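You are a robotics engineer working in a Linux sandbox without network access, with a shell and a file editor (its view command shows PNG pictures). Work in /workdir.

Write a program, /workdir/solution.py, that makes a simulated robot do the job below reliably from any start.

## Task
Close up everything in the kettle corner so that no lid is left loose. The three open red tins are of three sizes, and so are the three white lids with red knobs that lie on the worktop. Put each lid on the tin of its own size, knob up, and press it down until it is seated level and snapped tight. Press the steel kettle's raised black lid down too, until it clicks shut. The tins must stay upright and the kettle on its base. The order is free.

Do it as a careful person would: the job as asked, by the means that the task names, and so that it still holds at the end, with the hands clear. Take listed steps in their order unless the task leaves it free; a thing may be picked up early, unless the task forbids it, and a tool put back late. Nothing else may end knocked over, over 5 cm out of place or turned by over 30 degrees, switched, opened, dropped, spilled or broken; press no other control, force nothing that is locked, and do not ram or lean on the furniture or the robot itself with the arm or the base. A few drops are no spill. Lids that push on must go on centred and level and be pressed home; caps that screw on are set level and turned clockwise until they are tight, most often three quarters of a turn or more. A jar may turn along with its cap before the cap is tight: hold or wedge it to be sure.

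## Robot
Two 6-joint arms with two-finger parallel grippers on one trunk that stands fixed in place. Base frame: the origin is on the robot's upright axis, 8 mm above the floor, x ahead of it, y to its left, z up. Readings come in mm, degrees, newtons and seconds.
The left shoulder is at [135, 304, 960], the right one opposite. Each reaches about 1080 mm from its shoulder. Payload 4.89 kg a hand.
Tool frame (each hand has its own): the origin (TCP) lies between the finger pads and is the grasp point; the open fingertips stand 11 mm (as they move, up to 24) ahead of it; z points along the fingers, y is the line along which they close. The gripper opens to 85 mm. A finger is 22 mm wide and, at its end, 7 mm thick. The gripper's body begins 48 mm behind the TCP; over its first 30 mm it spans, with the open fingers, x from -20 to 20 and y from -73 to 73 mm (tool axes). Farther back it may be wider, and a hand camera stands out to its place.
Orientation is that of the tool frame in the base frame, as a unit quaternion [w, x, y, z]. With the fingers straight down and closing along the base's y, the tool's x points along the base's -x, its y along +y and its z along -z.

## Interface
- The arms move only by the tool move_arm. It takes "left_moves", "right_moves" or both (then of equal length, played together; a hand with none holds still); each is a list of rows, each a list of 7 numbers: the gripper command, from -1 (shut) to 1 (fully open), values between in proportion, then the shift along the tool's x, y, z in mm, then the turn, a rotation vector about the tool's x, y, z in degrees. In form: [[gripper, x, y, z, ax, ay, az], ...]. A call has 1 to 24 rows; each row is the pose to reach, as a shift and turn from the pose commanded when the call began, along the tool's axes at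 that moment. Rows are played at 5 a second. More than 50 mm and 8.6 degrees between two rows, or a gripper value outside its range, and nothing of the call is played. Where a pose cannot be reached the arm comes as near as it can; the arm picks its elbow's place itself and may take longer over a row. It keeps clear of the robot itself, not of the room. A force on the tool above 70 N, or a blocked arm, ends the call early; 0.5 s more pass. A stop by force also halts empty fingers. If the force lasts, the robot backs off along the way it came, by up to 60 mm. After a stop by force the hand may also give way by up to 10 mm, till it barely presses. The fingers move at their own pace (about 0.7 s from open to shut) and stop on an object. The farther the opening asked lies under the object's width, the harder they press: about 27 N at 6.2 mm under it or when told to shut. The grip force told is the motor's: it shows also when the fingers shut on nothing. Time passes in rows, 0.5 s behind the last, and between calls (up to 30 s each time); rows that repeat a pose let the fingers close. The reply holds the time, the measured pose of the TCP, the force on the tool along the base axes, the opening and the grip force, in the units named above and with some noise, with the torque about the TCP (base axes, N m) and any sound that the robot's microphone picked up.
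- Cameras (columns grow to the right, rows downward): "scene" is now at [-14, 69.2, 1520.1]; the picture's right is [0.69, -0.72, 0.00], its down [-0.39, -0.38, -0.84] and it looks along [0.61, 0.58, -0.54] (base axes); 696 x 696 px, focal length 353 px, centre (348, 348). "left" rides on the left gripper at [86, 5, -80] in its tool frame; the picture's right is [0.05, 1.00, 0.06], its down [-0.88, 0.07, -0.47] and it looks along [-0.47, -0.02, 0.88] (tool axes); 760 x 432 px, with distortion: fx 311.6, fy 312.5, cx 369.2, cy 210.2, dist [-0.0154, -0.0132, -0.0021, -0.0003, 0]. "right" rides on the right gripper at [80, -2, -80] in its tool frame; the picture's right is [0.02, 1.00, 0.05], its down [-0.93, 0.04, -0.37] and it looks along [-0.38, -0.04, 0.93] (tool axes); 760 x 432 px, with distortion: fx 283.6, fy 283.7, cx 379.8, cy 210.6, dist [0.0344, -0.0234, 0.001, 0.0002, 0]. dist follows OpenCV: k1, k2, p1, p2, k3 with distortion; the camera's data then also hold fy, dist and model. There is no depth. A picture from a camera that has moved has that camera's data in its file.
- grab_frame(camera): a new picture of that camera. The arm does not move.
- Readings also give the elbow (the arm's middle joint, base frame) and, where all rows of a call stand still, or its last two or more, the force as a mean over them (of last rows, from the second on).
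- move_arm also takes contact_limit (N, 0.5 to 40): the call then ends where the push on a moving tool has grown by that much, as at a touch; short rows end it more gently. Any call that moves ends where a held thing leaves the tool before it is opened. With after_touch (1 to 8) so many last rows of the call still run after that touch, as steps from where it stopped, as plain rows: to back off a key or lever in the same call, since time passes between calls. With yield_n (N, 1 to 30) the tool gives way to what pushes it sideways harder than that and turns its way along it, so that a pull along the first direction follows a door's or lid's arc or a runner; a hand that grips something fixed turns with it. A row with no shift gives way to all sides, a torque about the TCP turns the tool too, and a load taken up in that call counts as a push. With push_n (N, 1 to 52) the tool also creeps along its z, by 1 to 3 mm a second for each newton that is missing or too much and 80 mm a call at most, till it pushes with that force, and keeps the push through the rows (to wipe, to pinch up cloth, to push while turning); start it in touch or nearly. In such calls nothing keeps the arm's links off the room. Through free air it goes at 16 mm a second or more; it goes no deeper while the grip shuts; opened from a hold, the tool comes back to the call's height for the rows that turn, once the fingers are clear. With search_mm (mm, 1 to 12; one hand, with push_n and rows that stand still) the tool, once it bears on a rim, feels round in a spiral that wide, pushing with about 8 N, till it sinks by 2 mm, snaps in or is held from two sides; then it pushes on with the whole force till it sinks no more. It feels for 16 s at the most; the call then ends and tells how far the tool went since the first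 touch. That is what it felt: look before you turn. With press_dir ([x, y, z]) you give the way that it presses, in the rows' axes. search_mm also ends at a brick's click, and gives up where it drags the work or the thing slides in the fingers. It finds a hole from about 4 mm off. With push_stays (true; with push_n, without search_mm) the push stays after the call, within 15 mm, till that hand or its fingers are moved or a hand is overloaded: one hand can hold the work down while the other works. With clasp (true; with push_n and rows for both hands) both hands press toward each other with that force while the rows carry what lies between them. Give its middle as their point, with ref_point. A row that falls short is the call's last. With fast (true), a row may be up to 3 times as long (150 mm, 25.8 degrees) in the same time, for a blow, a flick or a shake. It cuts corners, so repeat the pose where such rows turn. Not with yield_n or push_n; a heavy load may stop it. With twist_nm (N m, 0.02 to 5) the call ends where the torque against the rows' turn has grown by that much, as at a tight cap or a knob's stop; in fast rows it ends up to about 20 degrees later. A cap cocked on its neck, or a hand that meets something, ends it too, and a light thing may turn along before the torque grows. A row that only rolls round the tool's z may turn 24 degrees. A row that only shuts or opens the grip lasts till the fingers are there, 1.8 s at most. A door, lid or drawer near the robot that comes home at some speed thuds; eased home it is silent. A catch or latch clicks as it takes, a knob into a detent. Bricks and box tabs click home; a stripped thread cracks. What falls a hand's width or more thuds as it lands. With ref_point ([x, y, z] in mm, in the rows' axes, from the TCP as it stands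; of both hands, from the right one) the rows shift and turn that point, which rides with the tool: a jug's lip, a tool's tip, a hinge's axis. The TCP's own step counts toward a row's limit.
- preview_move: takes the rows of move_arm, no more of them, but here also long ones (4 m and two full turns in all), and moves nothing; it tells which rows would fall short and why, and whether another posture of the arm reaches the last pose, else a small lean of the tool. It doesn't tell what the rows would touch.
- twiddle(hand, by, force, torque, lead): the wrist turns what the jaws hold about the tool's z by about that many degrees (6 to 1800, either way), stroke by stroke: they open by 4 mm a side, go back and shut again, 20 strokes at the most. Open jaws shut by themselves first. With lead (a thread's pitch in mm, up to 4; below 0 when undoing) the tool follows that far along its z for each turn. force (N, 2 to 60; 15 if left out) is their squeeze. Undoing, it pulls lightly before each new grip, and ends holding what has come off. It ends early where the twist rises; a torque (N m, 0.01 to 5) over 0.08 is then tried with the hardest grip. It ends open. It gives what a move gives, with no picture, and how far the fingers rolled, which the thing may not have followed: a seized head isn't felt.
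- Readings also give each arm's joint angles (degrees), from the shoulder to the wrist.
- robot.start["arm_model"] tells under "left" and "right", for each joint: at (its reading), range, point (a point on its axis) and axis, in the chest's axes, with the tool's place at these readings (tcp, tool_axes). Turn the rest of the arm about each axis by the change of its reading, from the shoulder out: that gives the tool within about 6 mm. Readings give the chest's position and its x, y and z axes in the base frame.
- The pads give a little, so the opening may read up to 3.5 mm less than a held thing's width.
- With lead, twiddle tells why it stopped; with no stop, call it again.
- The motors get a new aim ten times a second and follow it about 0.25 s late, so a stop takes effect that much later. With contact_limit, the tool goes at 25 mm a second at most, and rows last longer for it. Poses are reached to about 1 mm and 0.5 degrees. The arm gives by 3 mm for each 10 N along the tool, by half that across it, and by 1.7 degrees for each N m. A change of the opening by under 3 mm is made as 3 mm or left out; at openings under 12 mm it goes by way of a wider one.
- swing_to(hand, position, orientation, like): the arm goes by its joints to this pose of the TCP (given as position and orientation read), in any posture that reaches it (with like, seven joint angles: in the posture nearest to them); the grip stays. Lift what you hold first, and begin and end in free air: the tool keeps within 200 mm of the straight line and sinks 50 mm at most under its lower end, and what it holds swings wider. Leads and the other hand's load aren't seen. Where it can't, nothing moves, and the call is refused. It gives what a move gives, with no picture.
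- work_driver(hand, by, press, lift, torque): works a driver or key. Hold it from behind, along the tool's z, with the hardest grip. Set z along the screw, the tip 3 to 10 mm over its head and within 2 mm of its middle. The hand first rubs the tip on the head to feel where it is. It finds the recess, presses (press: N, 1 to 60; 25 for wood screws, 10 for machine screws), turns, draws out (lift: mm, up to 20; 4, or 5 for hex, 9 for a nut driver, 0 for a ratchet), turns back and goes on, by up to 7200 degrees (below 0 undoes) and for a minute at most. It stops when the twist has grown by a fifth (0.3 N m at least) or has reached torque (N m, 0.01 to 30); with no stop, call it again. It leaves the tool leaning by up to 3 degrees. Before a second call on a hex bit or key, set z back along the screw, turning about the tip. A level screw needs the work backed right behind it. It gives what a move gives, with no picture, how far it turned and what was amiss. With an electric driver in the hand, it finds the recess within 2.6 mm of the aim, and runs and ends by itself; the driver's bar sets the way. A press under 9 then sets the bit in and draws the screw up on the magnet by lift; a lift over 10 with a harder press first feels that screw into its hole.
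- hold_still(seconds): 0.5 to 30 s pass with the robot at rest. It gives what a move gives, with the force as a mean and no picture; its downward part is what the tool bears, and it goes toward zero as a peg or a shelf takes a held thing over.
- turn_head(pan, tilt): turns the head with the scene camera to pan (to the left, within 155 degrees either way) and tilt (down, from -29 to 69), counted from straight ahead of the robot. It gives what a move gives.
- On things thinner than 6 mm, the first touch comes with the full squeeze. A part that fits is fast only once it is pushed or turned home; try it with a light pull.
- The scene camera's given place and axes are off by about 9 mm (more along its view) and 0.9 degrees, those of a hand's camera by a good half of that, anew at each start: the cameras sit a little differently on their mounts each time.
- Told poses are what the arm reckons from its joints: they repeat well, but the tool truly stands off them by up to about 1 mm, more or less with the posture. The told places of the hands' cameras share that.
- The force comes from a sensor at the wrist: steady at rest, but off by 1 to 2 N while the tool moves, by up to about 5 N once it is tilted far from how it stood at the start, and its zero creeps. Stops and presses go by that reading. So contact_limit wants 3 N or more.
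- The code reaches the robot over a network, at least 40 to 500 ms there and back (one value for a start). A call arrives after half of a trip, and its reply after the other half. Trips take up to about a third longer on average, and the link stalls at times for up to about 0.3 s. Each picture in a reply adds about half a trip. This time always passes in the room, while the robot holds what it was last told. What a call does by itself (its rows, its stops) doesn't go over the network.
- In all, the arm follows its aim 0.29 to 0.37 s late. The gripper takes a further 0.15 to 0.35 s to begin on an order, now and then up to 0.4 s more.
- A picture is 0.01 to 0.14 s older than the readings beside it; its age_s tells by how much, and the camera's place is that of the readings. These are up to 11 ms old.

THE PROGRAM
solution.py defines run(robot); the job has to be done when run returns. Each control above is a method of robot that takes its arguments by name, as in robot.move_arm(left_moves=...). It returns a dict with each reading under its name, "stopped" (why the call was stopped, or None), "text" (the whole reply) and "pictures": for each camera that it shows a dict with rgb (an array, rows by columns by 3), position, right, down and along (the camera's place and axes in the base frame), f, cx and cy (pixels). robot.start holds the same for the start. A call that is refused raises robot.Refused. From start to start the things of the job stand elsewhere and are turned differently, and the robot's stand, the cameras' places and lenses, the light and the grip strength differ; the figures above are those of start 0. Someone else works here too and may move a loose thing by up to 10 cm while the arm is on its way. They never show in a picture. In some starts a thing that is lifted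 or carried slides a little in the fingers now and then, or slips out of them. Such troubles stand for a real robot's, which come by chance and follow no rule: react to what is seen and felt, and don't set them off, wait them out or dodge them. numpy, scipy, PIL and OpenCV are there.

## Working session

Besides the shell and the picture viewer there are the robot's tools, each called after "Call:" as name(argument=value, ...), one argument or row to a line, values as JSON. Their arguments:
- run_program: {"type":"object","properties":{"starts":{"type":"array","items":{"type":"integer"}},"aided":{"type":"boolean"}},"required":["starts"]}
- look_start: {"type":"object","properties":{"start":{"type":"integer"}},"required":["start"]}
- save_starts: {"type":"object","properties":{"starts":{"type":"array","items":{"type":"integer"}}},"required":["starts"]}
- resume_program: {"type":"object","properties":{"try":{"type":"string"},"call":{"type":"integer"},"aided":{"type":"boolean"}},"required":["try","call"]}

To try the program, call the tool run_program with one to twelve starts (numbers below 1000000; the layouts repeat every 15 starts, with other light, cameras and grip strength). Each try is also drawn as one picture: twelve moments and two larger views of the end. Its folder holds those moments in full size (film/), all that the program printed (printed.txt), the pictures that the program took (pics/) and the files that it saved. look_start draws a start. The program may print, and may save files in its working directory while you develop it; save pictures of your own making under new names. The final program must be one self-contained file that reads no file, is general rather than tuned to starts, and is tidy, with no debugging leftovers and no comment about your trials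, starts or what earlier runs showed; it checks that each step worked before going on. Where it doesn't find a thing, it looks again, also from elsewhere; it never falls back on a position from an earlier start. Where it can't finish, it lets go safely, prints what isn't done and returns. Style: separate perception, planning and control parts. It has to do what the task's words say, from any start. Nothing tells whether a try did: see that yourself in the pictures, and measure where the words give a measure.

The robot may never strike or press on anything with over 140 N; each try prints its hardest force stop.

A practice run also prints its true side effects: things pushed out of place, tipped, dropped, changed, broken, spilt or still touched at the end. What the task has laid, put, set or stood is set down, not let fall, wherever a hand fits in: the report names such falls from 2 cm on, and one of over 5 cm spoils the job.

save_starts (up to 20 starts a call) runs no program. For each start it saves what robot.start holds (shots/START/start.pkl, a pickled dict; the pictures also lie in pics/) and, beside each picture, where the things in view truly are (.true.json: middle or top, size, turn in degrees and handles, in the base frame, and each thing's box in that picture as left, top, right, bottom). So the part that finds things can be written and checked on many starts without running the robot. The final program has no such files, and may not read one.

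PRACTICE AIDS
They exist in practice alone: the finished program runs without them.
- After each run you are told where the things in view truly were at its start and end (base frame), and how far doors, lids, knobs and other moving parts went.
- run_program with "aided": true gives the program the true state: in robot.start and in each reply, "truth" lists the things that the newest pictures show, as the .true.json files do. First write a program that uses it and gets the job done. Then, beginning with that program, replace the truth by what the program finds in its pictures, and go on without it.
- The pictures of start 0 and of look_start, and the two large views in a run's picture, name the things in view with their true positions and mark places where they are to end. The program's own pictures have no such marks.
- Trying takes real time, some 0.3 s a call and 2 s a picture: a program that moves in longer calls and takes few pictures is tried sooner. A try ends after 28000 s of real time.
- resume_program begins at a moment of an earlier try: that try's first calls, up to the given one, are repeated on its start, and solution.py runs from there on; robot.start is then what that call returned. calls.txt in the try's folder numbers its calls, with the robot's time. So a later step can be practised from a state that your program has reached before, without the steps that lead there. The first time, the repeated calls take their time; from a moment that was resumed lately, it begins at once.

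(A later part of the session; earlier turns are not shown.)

```bash
cd /workdir; cat build.sh; cat src/0_head.py
```

```text
#!/bin/bash
# ./build.sh [dbg]
cd /workdir; cat src/[0-9]_*.py > solution.py; [ "$1" = dbg ] && cat src/dbg.py >> solution.py; python3 -m py_compile solution.py; wc -l solution.py
"""Close the kettle's lid and snap each white lid onto the red tin of its own size.

Perception  finds round lids, tin rims and the kettle in the pictures.
Planning    picks hands, hand poses and routes that are in reach and clear of things.
Control     drives one hand: free moves, moves to a touch, gripping and pressing.
The job     ties them together, checks every step and tries again where one fails.

Lengths are in mm, angles in degrees, forces in newtons, places in the base frame.
"""
import itertools
from contextlib import contextmanager
from dataclasses import dataclass, field, replace
from functools import partial

import cv2
import numpy as np
from scipy import ndimage
from scipy.optimize import least_squares, minimize
from scipy.spatial import ConvexHull
from scipy.spatial.transform import Rotation

UP = np.array([0.0, 0.0, 1.0])

# Rough heights that only aim the first looks; the true ones are measured.
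USUAL_WORKTOP = 905.0
USUAL_TIN_HEIGHT = 105.0

TIN_COUNT = 3
LID_OVERHANG = 5.0      # a lid's radius beyond the inner radius of its tin
LID_THICKNESS = 4.5
KNOB_MIDDLE = 16.0      # a knob's widest part, above the lid's upper face
KNOB_TOP = 23.0
KNOB_WIDTHS = (18.0, 28.0)

FINGER_LENGTH = 23.5    # from the TCP to the tips of nearly shut fingers
FINGER_HALF_WIDTH = 11.0
FULL_OPENING = 85.0
PICK_OPENING = 48.0


class StepFailed(Exception):
    """A step did not have the effect that it should have had."""


def unit(v):
    return v / np.linalg.norm(v, axis=-1, keepdims=True)


def level(degrees):
    """Level unit vector(s) with the given bearing(s)."""
    a = np.radians(degrees)
    return np.stack([np.cos(a), np.sin(a), np.zeros_like(a)], -1)


def bearing(v):
    return float(np.degrees(np.arctan2(v[1], v[0])))


def gap(a, b):
    """Distance between two places as seen from above."""
    return float(np.hypot(a[0] - b[0], a[1] - b[1]))


def at_height(point, z):
    return np.array([point[0], point[1], z])
```

```bash
cd /workdir && cat src/1_perception.py
```

```text
# ======================================================================================
# Perception
# ======================================================================================

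class View:
    """A picture and its camera; mount corrects the told camera (shift, then turn)."""

    def __init__(self, picture, mount=(0.0,) * 6):
        self.rgb = np.asarray(picture["rgb"], np.float32)
        axes = np.column_stack([picture[k] for k in ("right", "down", "along")])
        self.told = np.array(picture["position"], float), Rotation.from_matrix(axes).as_matrix()
        self.focal = np.array([picture["f"], picture.get("fy", picture["f"])])
        self.middle = np.array([picture["cx"], picture["cy"]])
        self.dist = np.array(picture.get("dist", np.zeros(5)), float)
        self.remount(np.array(mount))

    def remount(self, mount):
        position, axes = self.told
        self.position = position + axes @ mount[:3]
        self.axes = axes @ Rotation.from_rotvec(mount[3:], degrees=True).as_matrix()

    def rays(self, points):
        """Directions to the points, in the camera's axes."""
        return unit((points - self.position) @ self.axes)

    def pixels(self, rays):
        depth = np.maximum(rays[..., 2], 0.1)
        x, y = rays[..., 0] / depth, rays[..., 1] / depth
        k1, k2, p1, p2, k3 = self.dist
        r2 = np.minimum(x * x + y * y, 1.3 * np.sum((self.middle / self.focal) ** 2))
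        gain = 1 + r2 * (k1 + r2 * (k2 + r2 * k3))
        bent = np.stack([x * gain + 2 * p1 * x * y + p2 * (r2 + 2 * x * x),
                         y * gain + 2 * p2 * x * y + p1 * (r2 + 2 * y * y)], -1)
        return np.where(rays[..., 2:] > 0.1, bent * self.focal + self.middle - 0.5, -100.0)

    def colours(self, points):
        """Colours at a two-dimensional array of points; NaN outside the picture."""
        pixels = self.pixels(self.rays(points)).astype(np.float32)
        return cv2.remap(self.rgb, pixels, None, cv2.INTER_LINEAR, borderValue=(np.nan,) * 3)

    def on_plane(self, rays, z):
        """Where the rays meet the level plane at height z."""
        ways = rays @ self.axes.T
        return self.position + ways * (z - self.position[2]) / ways[..., 2:]

    def grain(self, point):
        """Size of a pixel at the point."""
        return max((point - self.position) @ self.axes[:, 2], 50.0) / self.focal[0]


@dataclass(eq=False)
class Disc:
    """A level circle: the upper face of a "lid", or the inner edge of the rim of a "tin"."""
    kind: str
    centre: np.ndarray
    radius: float


@dataclass(eq=False)
class Sighting:
    """The outline of a disc in one view, as a cone of rays."""
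    kind: str
    view: View
    rays: np.ndarray

    def disc(self, z):
        """The disc that was seen, if it lies at height z."""
        points = self.view.on_plane(self.rays, z)
        centre = points.mean(0)
        return Disc(self.kind, centre, float(np.linalg.norm(points - centre, axis=1).mean()))


def paleness(rgb):
    """Lowest on red paint, highest on white; wood and the black hob lie between."""
    return 2.5 * np.log(rgb[..., 1] + 10) - 1.5 * np.log(rgb[..., 0] + 10)


def redness(rgb):
    return np.log((rgb[..., 0] + 10) / (rgb[..., 1] + 10))


def lightness(rgb):
    """Sets black plastic off from wood, steel and wall."""
    return np.log(rgb[..., 0] + 10)


def typical(values):
    """Median of the values that lie inside the picture."""
    values = values[np.isfinite(values)]
    return np.median(values) if values.size else np.nan


def plane_grid(centre, half, step):
    ticks = step * np.arange(-np.ceil(half / step), np.ceil(half / step) + 1)
    x, y = np.meshgrid(ticks, ticks)
    return centre + np.stack([x, y, np.zeros_like(x)], -1)


def circle_votes(plane, radius, step):
    """For each cell of a map, the share of a circle round it on which the map rises outward."""
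    dy, dx = np.nan_to_num(np.gradient(cv2.GaussianBlur(plane, (5, 5), 0.9)))
    slope = np.sqrt(dx * dx + dy * dy + 0.06 ** 2)
    cells = plane_grid(np.zeros(3), radius + 2 * step, step)
    distance = np.linalg.norm(cells, axis=-1) + 1e-6
    ring = np.clip(1 - np.abs(distance - radius) / step, 0, 1)
    ring /= ring.sum() * distance
    return sum(cv2.filter2D(d / slope, -1, ring * cells[..., i], borderType=cv2.BORDER_CONSTANT)
               for i, d in enumerate((dx, dy)))


def peaks(votes, apart):
    """Cells of the local maxima, the highest first."""
    cells = np.argwhere((votes > 0.1) & (votes == ndimage.maximum_filter(votes, apart)))
    return sorted(map(tuple, cells), key=lambda cell: -votes[cell])


def find_edges(view, kind, outline, spokes, span):
    """How far out along each spoke the edge lies from the outline, and whether it is distinct."""
    grain = view.grain(outline.mean(0))
    step = grain / 4
    offsets = np.arange(-span - 2 * grain, span + 2 * grain, step)
    rgb = view.colours(outline[:, None] + spokes[:, None] * offsets[:, None])
    profile = -rgb[..., 1] / 100 if kind == "lid" else paleness(rgb)
    rise = np.nan_to_num(ndimage.gaussian_filter1d(profile, 2.5, axis=1, order=1, mode="nearest"))
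    k = np.argmax(rise * (np.abs(offsets) < span), 1).clip(1, len(offsets) - 2)
    before, top, after = (rise[np.arange(len(k)), k + i] for i in (-1, 0, 1))
    fine = np.clip(0.5 * (before - after) / np.minimum(before - 2 * top + after, -1e-9), -1, 1)
    return offsets[k] + step * fine, top > max(0.15 * np.percentile(top, 80), 1e-3)


def trace_disc(view, disc):
    """Fit a roughly known disc to its edge; also tell on what share of it the edge was found."""
    spokes = level(np.arange(0, 360, 4.0))
    design = np.column_stack([spokes[:, :2], np.ones(len(spokes))])
    grain = view.grain(disc.centre)
    slack = 0.5 + 0.6 * grain
    for span in (5, 2, 2):
        outline = disc.centre + disc.radius * spokes
        edge, distinct = find_edges(view, disc.kind, outline, spokes, span + 2 * grain)
        if distinct.mean() < 0.3:
            return disc, 0.0
        fit = np.zeros(3)
        for width in (4 * slack + 2.5, 3 * slack + 1.5, 2 * slack + 0.5) + (1.5 * slack,) * 3:
            weight = distinct * np.clip(1 - ((edge - design @ fit) / width) ** 2, 0, 1)
            fit = np.linalg.lstsq(design * weight[:, None], edge * weight, rcond=None)[0]
        disc = Disc(disc.kind, disc.centre + at_height(fit, 0), disc.radius + fit[2])
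    return disc, np.mean(distinct & (np.abs(edge - design @ fit) < slack))


def has_right_colours(view, disc):
    """A tin is deep red inside; a lid is plain white with a red knob over its middle."""
    spokes = level(np.arange(0, 360, 10.0))[:, None]
    rgb = view.colours(disc.centre + spokes * disc.radius * np.c_[[0.55, 0.7, 0.85, 1.25]])
    face, border, outside = rgb[:, :3], rgb[:, 2], rgb[:, 3]
    pale, red = typical(paleness(border)), typical(redness(border))
    if disc.kind == "tin":
        return red > 0.6 and typical(paleness(outside)) - pale > 0.7
    knob = view.colours(disc.centre + KNOB_TOP * UP + spokes * np.c_[[2.0, 5.0]])
    return (typical(np.abs(paleness(face) - typical(paleness(face)))) < 0.17
            and pale - typical(paleness(outside)) > 0.25
            and pale - typical(paleness(knob)) > 0.6
            and typical(redness(knob)) - red > 0.15)


def find_discs(view, kind, around, half=450.0, radii=np.arange(33, 60, 2.5)):
    """Sightings of lids or open tins in the level square about a place."""
    step = 2.5
    grid = plane_grid(around, half, step)
    plane = paleness(view.colours(grid)) * (1 if kind == "tin" else -1)
    votes = np.array([circle_votes(plane, radius, step) for radius in radii])
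    best, size = votes.max(0), votes.argmax(0)
    found = []
    for cell in peaks(best * (best > 0.5), 25):
        disc, share = trace_disc(view, Disc(kind, grid[cell], radii[size[cell]]))
        if share > 0.62 and has_right_colours(view, disc):
            outline = disc.centre + disc.radius * level(np.arange(0, 360, 45.0))
            found.append(Sighting(kind, view, view.rays(outline)))
    return found


def find_lids_and_tins(view, around, half=450.0):
    """Sightings of both kinds about a place on the worktop."""
    return (find_discs(view, "lid", around + LID_THICKNESS * UP, half, np.arange(36, 76, 2.5))
            + find_discs(view, "tin", around + USUAL_TIN_HEIGHT * UP, half))


def find_work_area(view):
    """Rough middle of the lids and tins that the head camera sees, or None."""
    ahead = at_height(800 * level(bearing(view.axes[:, 2])), USUAL_WORKTOP)
    places = [s.disc(USUAL_WORKTOP + USUAL_TIN_HEIGHT * (s.kind == "tin")).centre
              for s in find_lids_and_tins(view, ahead, 600.0)]
    return at_height(np.mean(places, 0), USUAL_WORKTOP) if len(places) >= 2 else None


def triangulate(sightings):
    normal, target = np.zeros((3, 3)), np.zeros(3)
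    for s in sightings:
        way = unit(s.disc(0.0).centre - s.view.position)
        across = np.eye(3) - np.outer(way, way)
        normal += across
        target += across @ s.view.position
    return np.linalg.lstsq(normal, target, rcond=None)[0]


def group_sightings(sightings):
    """Sort sightings from several views into groups that each show one disc."""
    def agreeing(a, b):
        centre = triangulate([a, b])
        if not -60 < centre[2] - USUAL_WORKTOP < 200:
            return []
        radius = a.disc(centre[2]).radius
        seen = [(s, s.disc(centre[2])) for s in left if s.kind == a.kind]
        return [s for s, d in seen if gap(d.centre, centre) < 12 and abs(d.radius - radius) < 3]

    left, groups = list(sightings), []
    while True:
        best = max((agreeing(a, b) for a, b in itertools.combinations(left, 2)
                    if a.kind == b.kind and gap(a.view.position, b.view.position) > 60),
                   key=len, default=[])
        if len(best) < 2:
            return groups
        groups.append(best)
        left = [s for s in left if s not in best]


def measure_discs(groups, views):
    """Fit the discs, and the error in the camera's mount, to all sightings at once."""
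    mount_spread = np.array([3.0, 3.0, 6.0, 0.35, 0.35, 0.35])

    def misfits(x):
        for view in views:
            view.remount(x[:6] * mount_spread)
        parts = [x[:6]]
        for group, (*centre, radius) in zip(groups, x[6:].reshape(-1, 4)):
            for s in group:
                off = np.linalg.norm(s.view.on_plane(s.rays, centre[2]) - centre, axis=1) - radius
                parts.append(off / (0.6 if s.kind == "lid" else 1.0))
        return np.concatenate(parts)

    guess = [np.zeros(6)]
    for group in groups:
        centre = triangulate(group)
        guess.append([*centre, group[0].disc(centre[2]).radius])
    x = least_squares(misfits, np.concatenate(guess), loss="soft_l1", f_scale=2.0).x
    misfits(x)
    discs = [Disc(g[0].kind, row[:3], row[3]) for g, row in zip(groups, x[6:].reshape(-1, 4))]
    return discs, x[:6] * mount_spread


def find_again(view, disc, others):
    """Where the view shows a known disc now, or None; sightings of the others are passed over."""
    def misfit(sighting, known):
        seen = sighting.disc(known.centre[2])
        return abs(seen.radius - known.radius) + gap(seen.centre, known.centre) / 100

    matches = []
    for s in find_discs(view, disc.kind, disc.centre, 210.0, disc.radius + np.array([-1, 1.5])):
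        rivals = [misfit(s, other) for other in others if other.kind == disc.kind]
        seen = s.disc(disc.centre[2])
        if abs(seen.radius - disc.radius) < 3 and misfit(s, disc) < min(rivals, default=np.inf):
            matches.append((misfit(s, disc), seen.centre))
    return min(matches, key=lambda match: match[0])[1] if matches else None


def rim_shows(view, tin, side):
    """Whether the part of a tin's rim that faces this bearing is where it should be."""
    spokes = level(side + np.arange(-65, 66, 5.0))[:, None]
    pale = paleness(view.colours(tin.centre + spokes * (tin.radius + np.c_[[-3, 1, 2, 4, 6]])))
    return np.mean(pale[:, 2:].max(1) - pale[:, :2].min(1) > 0.6) > 0.65


def find_held_lid(view, lid):
    """Centre of a lid in the fingers, given where it is thought to be."""
    disc, share = trace_disc(view, lid)
    if share < 0.4:
        return None
    return view.position + (disc.centre - view.position) * lid.radius / disc.radius


@dataclass(eq=False)
class Kettle:
    """A jug kettle: foot is the middle of its base on the worktop, yaw its handle's bearing."""
    foot: np.ndarray
    yaw: float
    scale: float = 1.0
    shut: bool = False

    BASE_RADIUS = 86.0
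    HANDLE = np.array([(105, 66), (117, 90), (117, 115), (117, 140), (117, 165), (115, 190),
                       (100, 208)], float)
    HINGE = (61.0, 225.0)
    LID_RADIUS = 57.0
    PUSH_SPOTS = ((72.0, 29.0, 0.0), (52.0, 10.0, 35.0), (52.0, 10.0, -35.0))   # knob, sides
    OPEN_ANGLE = 82.0

    def point(self, out, up, aside=0.0):
        """A point of the kettle: out toward the handle, up, and aside along the hinge."""
        return self.foot + self.scale * (out * level(self.yaw) + up * UP
                                         + aside * level(self.yaw + 90))

    def lid_point(self, angle, along, above, aside=0.0):
        """A point of the lid when open by angle: along it from the hinge, and above its face."""
        c, s = np.cos(np.radians(angle)), np.sin(np.radians(angle))
        return self.point(self.HINGE[0] - c * along + s * above,
                          self.HINGE[1] + s * along + c * above, aside)

    def lid_arc(self, beyond, above=0.0):
        """Points round the upper half of the raised lid, so far beyond its edge."""
        turn, radius = np.radians(np.c_[-100:101:20]), self.LID_RADIUS + beyond
        return self.lid_point(self.OPEN_ANGLE, self.LID_RADIUS + radius * np.cos(turn), above,
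                              radius * np.sin(turn))


def kettle_evidence(views, kettle):
    """How well black parts show where base, handle and raised lid should be: -1 to 1 for each."""
    def darker(view, part, *surroundings):
        light = lightness(view.colours(np.stack([part, *surroundings])))
        return np.tanh(2 * (light[1:].min(0) - light[0]))

    def across(view, curve):
        return unit(np.cross(np.gradient(curve, axis=0), curve - view.position))

    handle = kettle.point(kettle.HANDLE[:, :1], kettle.HANDLE[:, 1:])
    rim = kettle.lid_arc(-5)
    parts = []
    for view in views:
        near = kettle.scale * level(bearing(view.position - kettle.foot) + np.arange(-75, 76, 10))
        side_on = unit(view.position - handle)[:, 2] < 0.88
        beside = 19 * across(view, handle)
        beyond = 13 * across(view, rim)
        beyond *= np.sign(np.sum(beyond * (rim - rim.mean(0)), 1, keepdims=True))
        parts.append([darker(view, *(kettle.foot + (kettle.BASE_RADIUS + out) * near + up * UP
                                     for out, up in ((-4, 18), (6, 0), (-14, 50)))),
                      darker(view, handle, handle + beside, handle - beside)[side_on],
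                      darker(view, rim, rim + beyond)])
    parts = [np.concatenate(part) for part in zip(*parts)]
    return sum(np.nansum(p) / (np.isfinite(p).sum() + 5) for p in parts)


def find_kettle(views, around):
    """The kettle near a place on the worktop, or None."""
    def fitted(foot):
        yaw = max(range(0, 360, 6), key=lambda y: kettle_evidence(views, Kettle(foot, y)))

        def varied(x):
            return Kettle(foot + at_height(x, 0), yaw + x[2], 1 + np.clip(x[3] / 200, -0.1, 0.1))

        options = {"initial_simplex": np.vstack([np.zeros(4), 5 * np.eye(4)]),
                   "xatol": 0.5, "fatol": 0.01}
        return varied(minimize(lambda x: -kettle_evidence(views, varied(x)), np.zeros(4),
                               method="Nelder-Mead", options=options).x)

    step = 6.0
    grid = plane_grid(around + 15 * UP, 600.0, step)
    votes = sum(circle_votes(lightness(v.colours(grid)), Kettle.BASE_RADIUS + 4, step)
                for v in views)
    kettles = [fitted(at_height(grid[cell], around[2])) for cell in peaks(votes, 11)[:8]]
    evidence = partial(kettle_evidence, views)
    return max((kettle for kettle in kettles if evidence(kettle) > 1.1), key=evidence, default=None)


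def raised_lid_shows(view, kettle):
    """Whether the kettle's raised lid stands out dark where it should be."""
    inside, outside = lightness(view.colours(np.stack([kettle.lid_arc(b, 8.0) for b in (-22, 30)])))
    return np.mean(inside < typical(outside) - 0.25) > 0.8
```

```bash
cd /workdir && cat src/2_planning.py
```

```text
# ======================================================================================
# Planning
# ======================================================================================

LOOK_HEIGHT = 410.0     # of the TCP over the worktop: above all that stands on it
APPLIANCE_TOP = 320.0   # things as tall as this may stand round the work ...
APPLIANCE_GAP = 70.0    # ... from this far out
HOVER = 19.0            # of a held lid over its tin
TIN_SHIFT = 40.0        # how far a tin that is in the way may be moved

# The looks of a survey: how far aside and back from the middle of the work the hand is,
# how far it is turned, and how far beyond the middle its camera aims.
SURVEY = ((170, 40, 80, -100), (60, 0, 15, 100), (-190, -20, 40, 300), (-190, 80, 15, -40),
          (-150, 280, 15, 380), (40, 280, 20, 380))


@dataclass(eq=False)
class Pair:
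    """A tin and the lid of its size."""
    tin: Disc
    lid: Disc
    closed: bool = False

    @property
    def name(self):
        return f"the tin of about {round(2 * self.tin.radius + 6, -1):.0f} mm"

    @property
    def seat(self):
        """Where the lid's centre is when it lies on the tin."""
        return self.tin.centre + LID_THICKNESS * UP


@dataclass
class Scene:
    """What is known of the worktop; middle is the middle of the work, at the worktop's height."""
    middle: np.ndarray
    discs: list = field(default_factory=list)
    pairs: list = field(default_factory=list)
    kettle: Kettle = None
    places: list = field(default_factory=list)      # where things were seen standing

    def relocate(self, disc, centre):
        """Note where a disc was seen; a closed tin goes with its lid."""
        disc.centre = centre
        self.places.append(centre)
        for pair in self.pairs:
            if pair.closed and pair.lid is disc:
                pair.tin.centre = at_height(centre, pair.tin.centre[2])

    def take_in(self, measured):
        """Merge measured discs with the known ones, by size; return those that were seen."""
        seen = []
        for disc in measured:
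            known = next((d for d in self.discs
                          if d.kind == disc.kind and abs(d.radius - disc.radius) < 2.4), None)
            if known is None:
                self.discs.append(disc)
            seen.append(known or disc)
            self.relocate(seen[-1], disc.centre)
        for tin, lid in itertools.permutations(self.discs, 2):
            taken = any(p.tin is tin or p.lid is lid for p in self.pairs)
            if ((tin.kind, lid.kind) == ("tin", "lid") and not taken
                    and abs(lid.radius - tin.radius - LID_OVERHANG) < 2.4):
                self.pairs.append(Pair(tin, lid))
        return seen

    def columns(self, without=()):
        """What stands on the worktop, as upright cylinders: rows of x, y, radius, top."""
        rows = []
        for disc in self.discs:
            if disc not in without:
                x, y, z = disc.centre
                if disc.kind == "tin":
                    rows.append([x, y, disc.radius + LID_OVERHANG, z])
                else:
                    rows += [[x, y, disc.radius, z], [x, y, KNOB_WIDTHS[1] / 2, z + KNOB_TOP]]
        if self.kettle is not None:
            parts = [(0, 45, 0, 88), (0, 235, 0, 72), (-11, 255, 0, 14), (100, 225, 0, 30),
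                     (-100, 45, 0, 30)]
            if not self.kettle.shut:
                parts += [(58, 340, 0, 24), (55, 330, 40, 18), (55, 330, -40, 18)]
            for out, up, aside, radius in parts:
                x, y, z = self.kettle.point(out, up, aside)
                rows.append([x, y, radius, z])
        return np.array(rows).reshape(-1, 4)

    def clear_height(self):
        """The height of the TCP from which on fingers and a held lid pass over every tin."""
        rims = [disc.centre[2] for disc in self.discs if disc.kind == "tin"]
        return max(rims, default=self.middle[2] + USUAL_TIN_HEIGHT) + 75

    def overhang(self, point):
        """How far a point lies outside the stretch of worktop that things were seen standing on."""
        places = self.places + ([self.kettle.foot] if self.kettle else [])
        corners = np.array(places, np.float32)[:, :2].copy()
        inside = cv2.pointPolygonTest(cv2.convexHull(corners), tuple(map(float, point[:2])), True)
        return max(0.0, -inside)


@dataclass(frozen=True, eq=False)
class Pose:
    """A hand pose. The fingers lean from straight down toward the heading, camera in front.

    The heading is not wrapped: it tells which way round the wrist has rolled.
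    """
    position: np.ndarray
    heading: float
    lean: float

    @property
    def axes(self):
        c, s = np.cos(np.radians(self.lean)), np.sin(np.radians(self.lean))
        ahead = level(self.heading)
        return np.column_stack([c * ahead + s * UP, level(self.heading - 90), s * ahead - c * UP])

    def point(self, local):
        return self.position + np.asarray(local) @ self.axes.T

    def shifted(self, shift):
        return replace(self, position=self.position + shift)

    def placing(self, local, target):
        """The same orientation, with a point of the tool frame brought to the target."""
        return self.shifted(target - self.point(local))

    def steps_to(self, goal, stride):
        """Poses on the straight way to the goal, each within one row's limits of the last."""
        shift = goal.position - self.position
        turn, tilt = goal.heading - self.heading, goal.lean - self.lean
        count = int(max(np.linalg.norm(shift) / stride, np.hypot(turn, tilt) / 7)) + 1
        return [Pose(self.position + t * shift, self.heading + t * turn, self.lean + t * tilt)
                for t in np.arange(1, count + 1) / count]


@dataclass
class Posture:
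    """How an arm stands for a pose."""
    stretch: float      # from the shoulder to the wrist
    ahead: float        # the level part of it
    roll: float         # of the last joint
    skew: float         # of the tool out of the arm's plane
    balls: np.ndarray   # cover forearm and wrist: rows of x, y, z, radius

    def excess(self, reserve=0.0):
        """How far it is too stretched, too folded, too rolled and too skewed."""
        return np.maximum(0, [self.stretch - 811 + 40 * reserve,
                              max(280 - self.stretch, 150 - self.ahead) + 80 * reserve,
                              abs(self.roll) - 170 + 12 * reserve,
                              abs(self.skew) - 42 + 12 * reserve])

    @property
    def possible(self):
        return not self.excess().any()


class Arm:
    """Closed-form kinematics of one arm, with its elbow up."""

    def __init__(self, start, side):
        model = start["arm_model"][side]
        points, tcp = np.array(model["point"]), np.array(model["tcp"])
        normal, tool_z = unit(np.array(model["axis"][1])), np.array(model["tool_axes"][2])
        self.base = points[0] + start["chest position"]
        self.outer = np.sign(self.base[1])
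        self.forearm_aside, self.wrist_aside = (points[[3, 5]] - points[0]) @ normal
        self.upper_arm = np.linalg.norm(np.cross(points[3] - points[1], normal))
        self.forearm = np.linalg.norm(np.cross(points[4] - points[3], normal))
        self.wrist = np.linalg.norm(np.cross(tcp - points[5], tool_z))
        self.hand = (tcp - points[5]) @ tool_z

    def posture(self, pose):
        x, _, z = pose.axes.T
        crossing = pose.position - self.hand * z
        sine = self.wrist_aside / max(gap(crossing, self.base), abs(self.wrist_aside))
        plane = bearing(crossing - self.base) - np.degrees(np.arcsin(sine))
        out, normal = level(plane), level(plane + 90)
        link = unit(np.cross(z, normal))
        corner = crossing - self.wrist * link
        ahead, up = (corner - self.base) @ out, corner[2] - self.base[2]
        stretch = np.hypot(ahead, up)
        cosine = (stretch ** 2 + self.upper_arm ** 2 - self.forearm ** 2) / (
            2 * stretch * self.upper_arm)
        rise = np.arctan2(up, ahead) + np.arccos(np.clip(cosine, -1, 1))
        elbow = (self.base + self.upper_arm * (np.cos(rise) * out + np.sin(rise) * UP)
                 + self.forearm_aside * normal)
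        forearm_end = corner + (self.forearm_aside - self.wrist_aside) * normal
        centres = np.vstack([np.linspace(elbow, forearm_end, 7), (forearm_end + corner) / 2,
                             corner, (corner + crossing) / 2, crossing])
        roll = np.degrees(np.arctan2(np.cross(x, link) @ z, x @ link))
        roll += 360 * round((pose.heading - plane - roll) / 360) - 180
        return Posture(stretch, ahead, roll, np.degrees(np.arcsin(z @ normal)),
                       np.column_stack([centres, np.full(len(centres), 58.0)]))

    def nearest(self, pose, reserve=0.4):
        """The pose, or one close to it that the arm reaches with some reserve."""
        for _ in range(150):
            posture = self.posture(pose)
            stretched, folded, rolled, skewed = posture.excess(reserve)
            if stretched or folded:
                out = level(bearing(pose.position - self.base))
                pose = pose.shifted(-6 * out if stretched else 6 * out)
            elif rolled:
                pose = replace(pose, heading=pose.heading - 2 * np.sign(posture.roll))
            elif skewed:
                pose = replace(pose, lean=pose.lean - 2)
            else:
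                break
        return pose

    def heading(self, target, turn):
        """The heading that is turned outward by this much from pointing at the target."""
        return bearing(target - self.base) + 180 - self.outer * (180 - turn)


@dataclass
class Space:
    """The room that one arm has: its hand, as balls in the tool frame, among the columns."""
    arm: Arm
    balls: np.ndarray
    columns: np.ndarray
    bounds: np.ndarray      # of the area from the robot to the work: rows of normal and offset
    floor: float

    @classmethod
    def of(cls, arm, scene, opening, carried=None, without=()):
        """carried: points that cover a held lid, in the tool frame."""
        balls = [(0, 0, -65, 25), (0, 0, -105, 44), (0, 0, -150, 44), (0, 0, -195, 44),
                 (50, 0, -105, 25), (85, 0, -88, 30)]
        for side in (-1, 1):
            balls += [(0, side * opening / 2, 10, 13), (0, side * (opening / 2 + 4), -12, 15),
                      (0, side * (opening / 2 + 14), -36, 20),
                      (0, side * (opening / 4 + 32), -62, 23)]
        if carried is not None:
            balls += [(*point, 6) for point in carried]
        corners = [arm.base, arm.base * [1, -1, 1], scene.middle, *scene.columns()[:, :3]]
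        return cls(arm, np.array(balls, float), scene.columns(without),
                   ConvexHull(np.array(corners + scene.places)[:, :2]).equations, scene.middle[2])

    def room(self, pose, posture=None):
        """Distance of the arm from each column, from where appliances may be, and the worktop."""
        posture = posture or self.arm.posture(pose)
        hand = np.column_stack([pose.point(self.balls[:, :3]), self.balls[:, 3]])
        balls = np.vstack([hand, posture.balls])[:, None]
        aside = np.linalg.norm(balls[..., :2] - self.columns[:, :2], axis=-1) - self.columns[:, 2]
        beyond = (balls[..., :2] @ self.bounds[:, :2].T + self.bounds[:, 2]).max(-1)
        aside = np.hstack([aside, APPLIANCE_GAP - beyond])
        above = balls[..., 2] - np.append(self.columns[:, 3], self.floor + APPLIANCE_TOP)
        apart = np.where((aside > 0) & (above > 0), np.hypot(aside, above),
                         np.maximum(aside, above))
        return (np.hstack([apart, balls[..., 2] - self.floor]) - balls[..., 3]).min(0)

    def strain(self, pose):
        """Zero for an easy, roomy pose; more as it nears a limit; infinite beyond one."""
        posture = self.arm.posture(pose)
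        if not posture.possible:
            return np.inf
        *to_columns, to_appliances, _ = self.room(pose, posture)
        room = min(to_columns, default=np.inf)
        if room < 2 or posture.balls[:, 2].min() < self.floor + 100:
            return np.inf
        return (np.sum((posture.excess(1.0) / [30, 80, 12, 12]) ** 2) + max(0, 2 - room / 20) ** 2
                + max(0, -to_appliances) / 15)

    def effort(self, pose):
        """The strain of coming down to a pose from above the tins."""
        strain = self.strain(pose)
        if np.isfinite(strain):
            strain += self.strain(pose.shifted(25 * UP))
            strain += min(self.strain(pose.shifted(130 * UP)), 1.5)
        return strain

    def route(self, start, goal, lowest=-np.inf):
        """Waypoints to the goal: up, across at the lowest height that is clear, and down."""
        at_ends = np.minimum(self.room(start), self.room(goal)) - 1.5
        excused = self.arm.posture(start).excess()

        def passable(a, b, margin):
            needed = np.minimum(margin, at_ends)
            needed[-2] -= 4 * (30 - margin)
            for pose in a.steps_to(b, 15.0):
                posture = self.arm.posture(pose)
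                if any(posture.excess(-0.1) > excused) or any(self.room(pose, posture) < needed):
                    return False
            return True

        base = max(start.position[2], goal.position[2], lowest)
        heights = np.arange(base, max(base, self.floor + LOOK_HEIGHT) + 30, 25.0)
        for margin, lean, reserve, z in itertools.product((25, 8, 2), (0, 12, 24), (0.2, 0.6, 2.0),
                                                          heights):
            a, b = (Pose(at_height(p.position, z), p.heading, p.lean + lean) for p in (start, goal))
            across = a.steps_to(b, 15.0)
            high = [self.arm.nearest(p, reserve) for p in (a, across[len(across) // 2], b)]
            way = [start, *high, goal]
            if all(passable(p, q, margin) for p, q in zip(way, way[1:])):
                return way[1:]
        raise StepFailed("there is no clear way for the arm")


def rest_pose(arm, worktop):
    """High in front of its own shoulder, out of the other arm's way."""
    place = arm.base + [290, -80 * arm.outer, 0]
    return Pose(at_height(place, worktop + LOOK_HEIGHT + 15), 180 - 90 * arm.outer, 0.0)


def looking_at(arm, camera, pose, target):
    """A pose near the given one, leaning so that the target shows well clear of the fingers."""
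    for _ in range(4):
        _, down, along = camera.rays((target - pose.position) @ pose.axes)
        lean = pose.lean - np.degrees(np.arctan2(down, along)) - 12
        pose = arm.nearest(replace(pose, lean=np.clip(lean, 0, 60)), 0.7)
    return pose


def survey_poses(arm, camera, middle):
    """Looks at the work that differ enough in place, heading and lean to calibrate the camera."""
    toward = bearing(middle - arm.base)
    ahead, outward = level(toward), arm.outer * level(toward + 90)
    poses = []
    for aside, back, turn, beyond in SURVEY:
        place = middle + aside * outward - back * ahead + LOOK_HEIGHT * UP
        poses.append(looking_at(arm, camera, Pose(place, arm.heading(middle, turn), 30.0),
                                middle + beyond * ahead))
    return poses


def orientations(arm, target, lean):
    """Poses at the target with this lean, for all headings that the wrist may roll to."""
    return [Pose(target, arm.heading(target, turn), lean) for turn in range(0, 390, 10)]


def grip_point(lean):
    """Centre of a gripped lid in the tool frame: knob between the pads, tips just above it."""
    c, s = np.cos(np.radians(lean)), np.sin(np.radians(lean))
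    depth = (KNOB_MIDDLE - 2.0 - FINGER_HALF_WIDTH * s) / c
    return np.array([-KNOB_MIDDLE * s, 0.0, FINGER_LENGTH - depth + KNOB_MIDDLE * c])


def plan_pick(space, pair, heading):
    """Ways to take a lid so that it can also be seated, as (cost, gripping pose)."""
    def options(target, lean):
        poses = [p.placing(grip_point(lean), target) for p in orientations(space.arm, target, lean)]
        return [(c, pose) for c, pose in zip(map(space.effort, poses), poses) if np.isfinite(c)]

    plans = []
    for lean in range(0, 55, 6):
        seats = options(pair.seat, lean)
        for cost, pose in options(pair.lid.centre, lean) if seats else []:
            cost += min(c + abs(seat.heading - pose.heading) / 150 for c, seat in seats)
            plans.append((cost + ((lean - 18) / 25) ** 2 + abs(pose.heading - heading) / 300, pose))
    return plans


def plan_seat(space, pair, pose, held):
    """The best pose that puts a held lid on its tin; the lean stays, to keep the lid level."""
    def cost(seat):
        return (space.strain(seat) + space.strain(seat.shifted(20 * UP))
                + abs(seat.heading - pose.heading) / 150)

    seats = [p.placing(held, pair.seat)
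             for p in [pose] + orientations(space.arm, pair.seat, pose.lean)]
    seat = min(seats, key=cost)
    if not np.isfinite(cost(seat)):
        raise StepFailed("the tin is out of reach with this grip")
    return seat


def plan_tin_look(space, scene, camera, pair, seat, held, coming_from):
    """Poses beside the seat from which the camera sees the tin's rim past the held lid."""
    def share_seen(pose):
        rim = pair.tin.centre + (pair.tin.radius + 6) * level(np.arange(0, 360, 15.0))
        eye, lid = pose.point(camera.position), pose.point(held)
        passing = eye + (rim - eye) * (lid[2] - eye[2]) / (rim[:, 2:] - eye[2])
        past_lid = np.linalg.norm(passing - lid, axis=1) > pair.lid.radius
        local = (rim - pose.position) @ pose.axes
        at_tips = camera.position + (local - camera.position) * (
            FINGER_LENGTH - camera.position[2]) / np.maximum(local[:, 2:] - camera.position[2], 1)
        pixels = camera.pixels(camera.rays(local))
        inside = np.all((pixels > 4) & (pixels < np.array(camera.rgb.shape[1::-1]) - 5), axis=1)
        return np.mean(past_lid & inside & (at_tips[:, 0] > -20))

    looks = []
    apart = pair.tin.radius + pair.lid.radius
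    for way, out, up in itertools.product(range(0, 360, 20), (12, 30), (20, 45, 70, 110)):
        pose = seat.shifted((apart + out) * level(way) + up * UP)
        share = share_seen(pose)
        if share > 0.7:
            eye = pose.point(camera.position)
            slant = gap(eye, pair.tin.centre) / (eye[2] - pair.tin.centre[2])
            looks.append((10 * (1 - share) + 2 * slant + up / 100 + space.strain(pose) / 2
                          + scene.overhang(pose.point(held)) / 25
                          + gap(pose.position, coming_from) / 300, pose))
    return [pose for cost, pose in sorted(looks, key=lambda look: look[0]) if np.isfinite(cost)]


def wider_looks(arm, look):
    """Poses high over and round a look, to find a thing that did not show from there."""
    high = look.shifted(190 * UP)
    aside = [high.shifted(130 * level(look.heading + turn)) for turn in (180, 90, 270, 0)]
    return [arm.nearest(pose) for pose in (high, *aside)]


def plan_hover(space, seat):
    """A pose just over the seat, drawn aside so that the camera sees half of the rim."""
    hovers = {turn: seat.shifted(HOVER * UP - 32 * level(seat.heading + turn))
              for turn in range(-90, 91, 30)}
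    costs = {turn: space.strain(pose) + abs(turn) / 30 for turn, pose in hovers.items()}
    if not np.isfinite(min(costs.values())):
        raise StepFailed("there is no room beside the tin")
    return hovers[min(costs, key=costs.get)]


def free_shifts(scene, tin):
    """Short moves that keep a tin clear of the other things and on the known worktop."""
    others = scene.columns(without=[tin])

    def is_free(place):
        apart = np.linalg.norm(others[:, :2] - place[:2], axis=1) - others[:, 2] - tin.radius
        return apart.min() > 15 and scene.overhang(place) < 5

    return [s for s in TIN_SHIFT * level(np.arange(0, 360, 20.0)) if is_free(tin.centre + s)]


def plan_wall_grip(space, tin, shift, heading):
    """Ways to take an open tin by its wall and shift it, as (cost, gripping pose)."""
    plans = []
    for lean, side in itertools.product(range(0, 50, 8), (-90, 90)):
        for pose in orientations(space.arm, tin.centre, lean):
            wall = tin.centre + (tin.radius + 1) * level(pose.heading + side) - 10 * UP
            pose = pose.placing((0.0, 0.0, FINGER_LENGTH - 12), wall)
            plans.append((space.effort(pose) + space.effort(pose.shifted(shift))
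                          + (lean / 40) ** 2 + abs(pose.heading - heading) / 300, pose))
    return [plan for plan in plans if np.isfinite(plan[0])]


def plan_put_down(space, scene, grip, held):
    """Poses that lay a held lid on a free spot, the best first: that is where it was gripped."""
    spots = [spot for spot in plane_grid(grip.point(held), 300.0, 30.0).reshape(-1, 3)
             if scene.overhang(spot) < 5]
    options = [p.placing(held, at_height(spot, scene.middle[2] + LID_THICKNESS)) for spot in spots
               for p in [grip] + orientations(space.arm, spot, grip.lean)[::4]]
    costs = [space.effort(p) + gap(p.position, grip.position) / 20
             + abs(p.heading - grip.heading) / 20 for p in options]
    return [options[i] for i in np.argsort(costs) if np.isfinite(costs[i])]


def kettle_spot(kettle, pose):
    """The spot of the kettle's lid that a planned pose is at."""
    return min(kettle.PUSH_SPOTS, key=lambda spot: gap(kettle.lid_point(0.0, *spot), pose.position))


def kettle_sweep(kettle, pose):
    """Poses that bring shut fingers from behind the raised lid, round its hinge, to above it."""
    along, above, aside = kettle_spot(kettle, pose)
    fingertips = (0.0, 0.0, FINGER_LENGTH - 8)
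    places = [kettle.lid_point(kettle.OPEN_ANGLE, along, above + 50, aside)]
    places += [kettle.lid_point(angle, along, above + 20, aside)
               for angle in np.linspace(kettle.OPEN_ANGLE, 12, 8)]
    return [pose.placing(fingertips, place) for place in places]


def kettle_press(kettle, pose):
    """The pose in which the fingers' lowest edge rests on the shut lid."""
    edge = (-FINGER_HALF_WIDTH * min(1.0, pose.lean / 20), 0.0, FINGER_LENGTH - 1)
    return pose.placing(edge, kettle.lid_point(0.0, *kettle_spot(kettle, pose)))


def plan_kettle(space, kettle, heading):
    """Ways to close the kettle, by the lid's knob if it is in reach, as (cost, pose at the spot)."""
    plans = []
    for spot, lean in itertools.product(kettle.PUSH_SPOTS, range(10, 80, 10)):
        for pose in orientations(space.arm, kettle.lid_point(0.0, *spot), lean):
            sweep = kettle_sweep(kettle, pose)
            postures = [space.arm.posture(p) for p in sweep[3::2] + [kettle_press(kettle, pose)]]
            if all(posture.possible for posture in postures):
                cost = (space.strain(sweep[0]) + max(p.excess(1.0)[0] for p in postures) / 30
                        + ((lean - 35) / 40) ** 2 + abs(spot[2]) / 18
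                        + abs(pose.heading - heading) / 300)
                plans.append((cost, pose))
    return [plan for plan in plans if np.isfinite(plan[0])]
```

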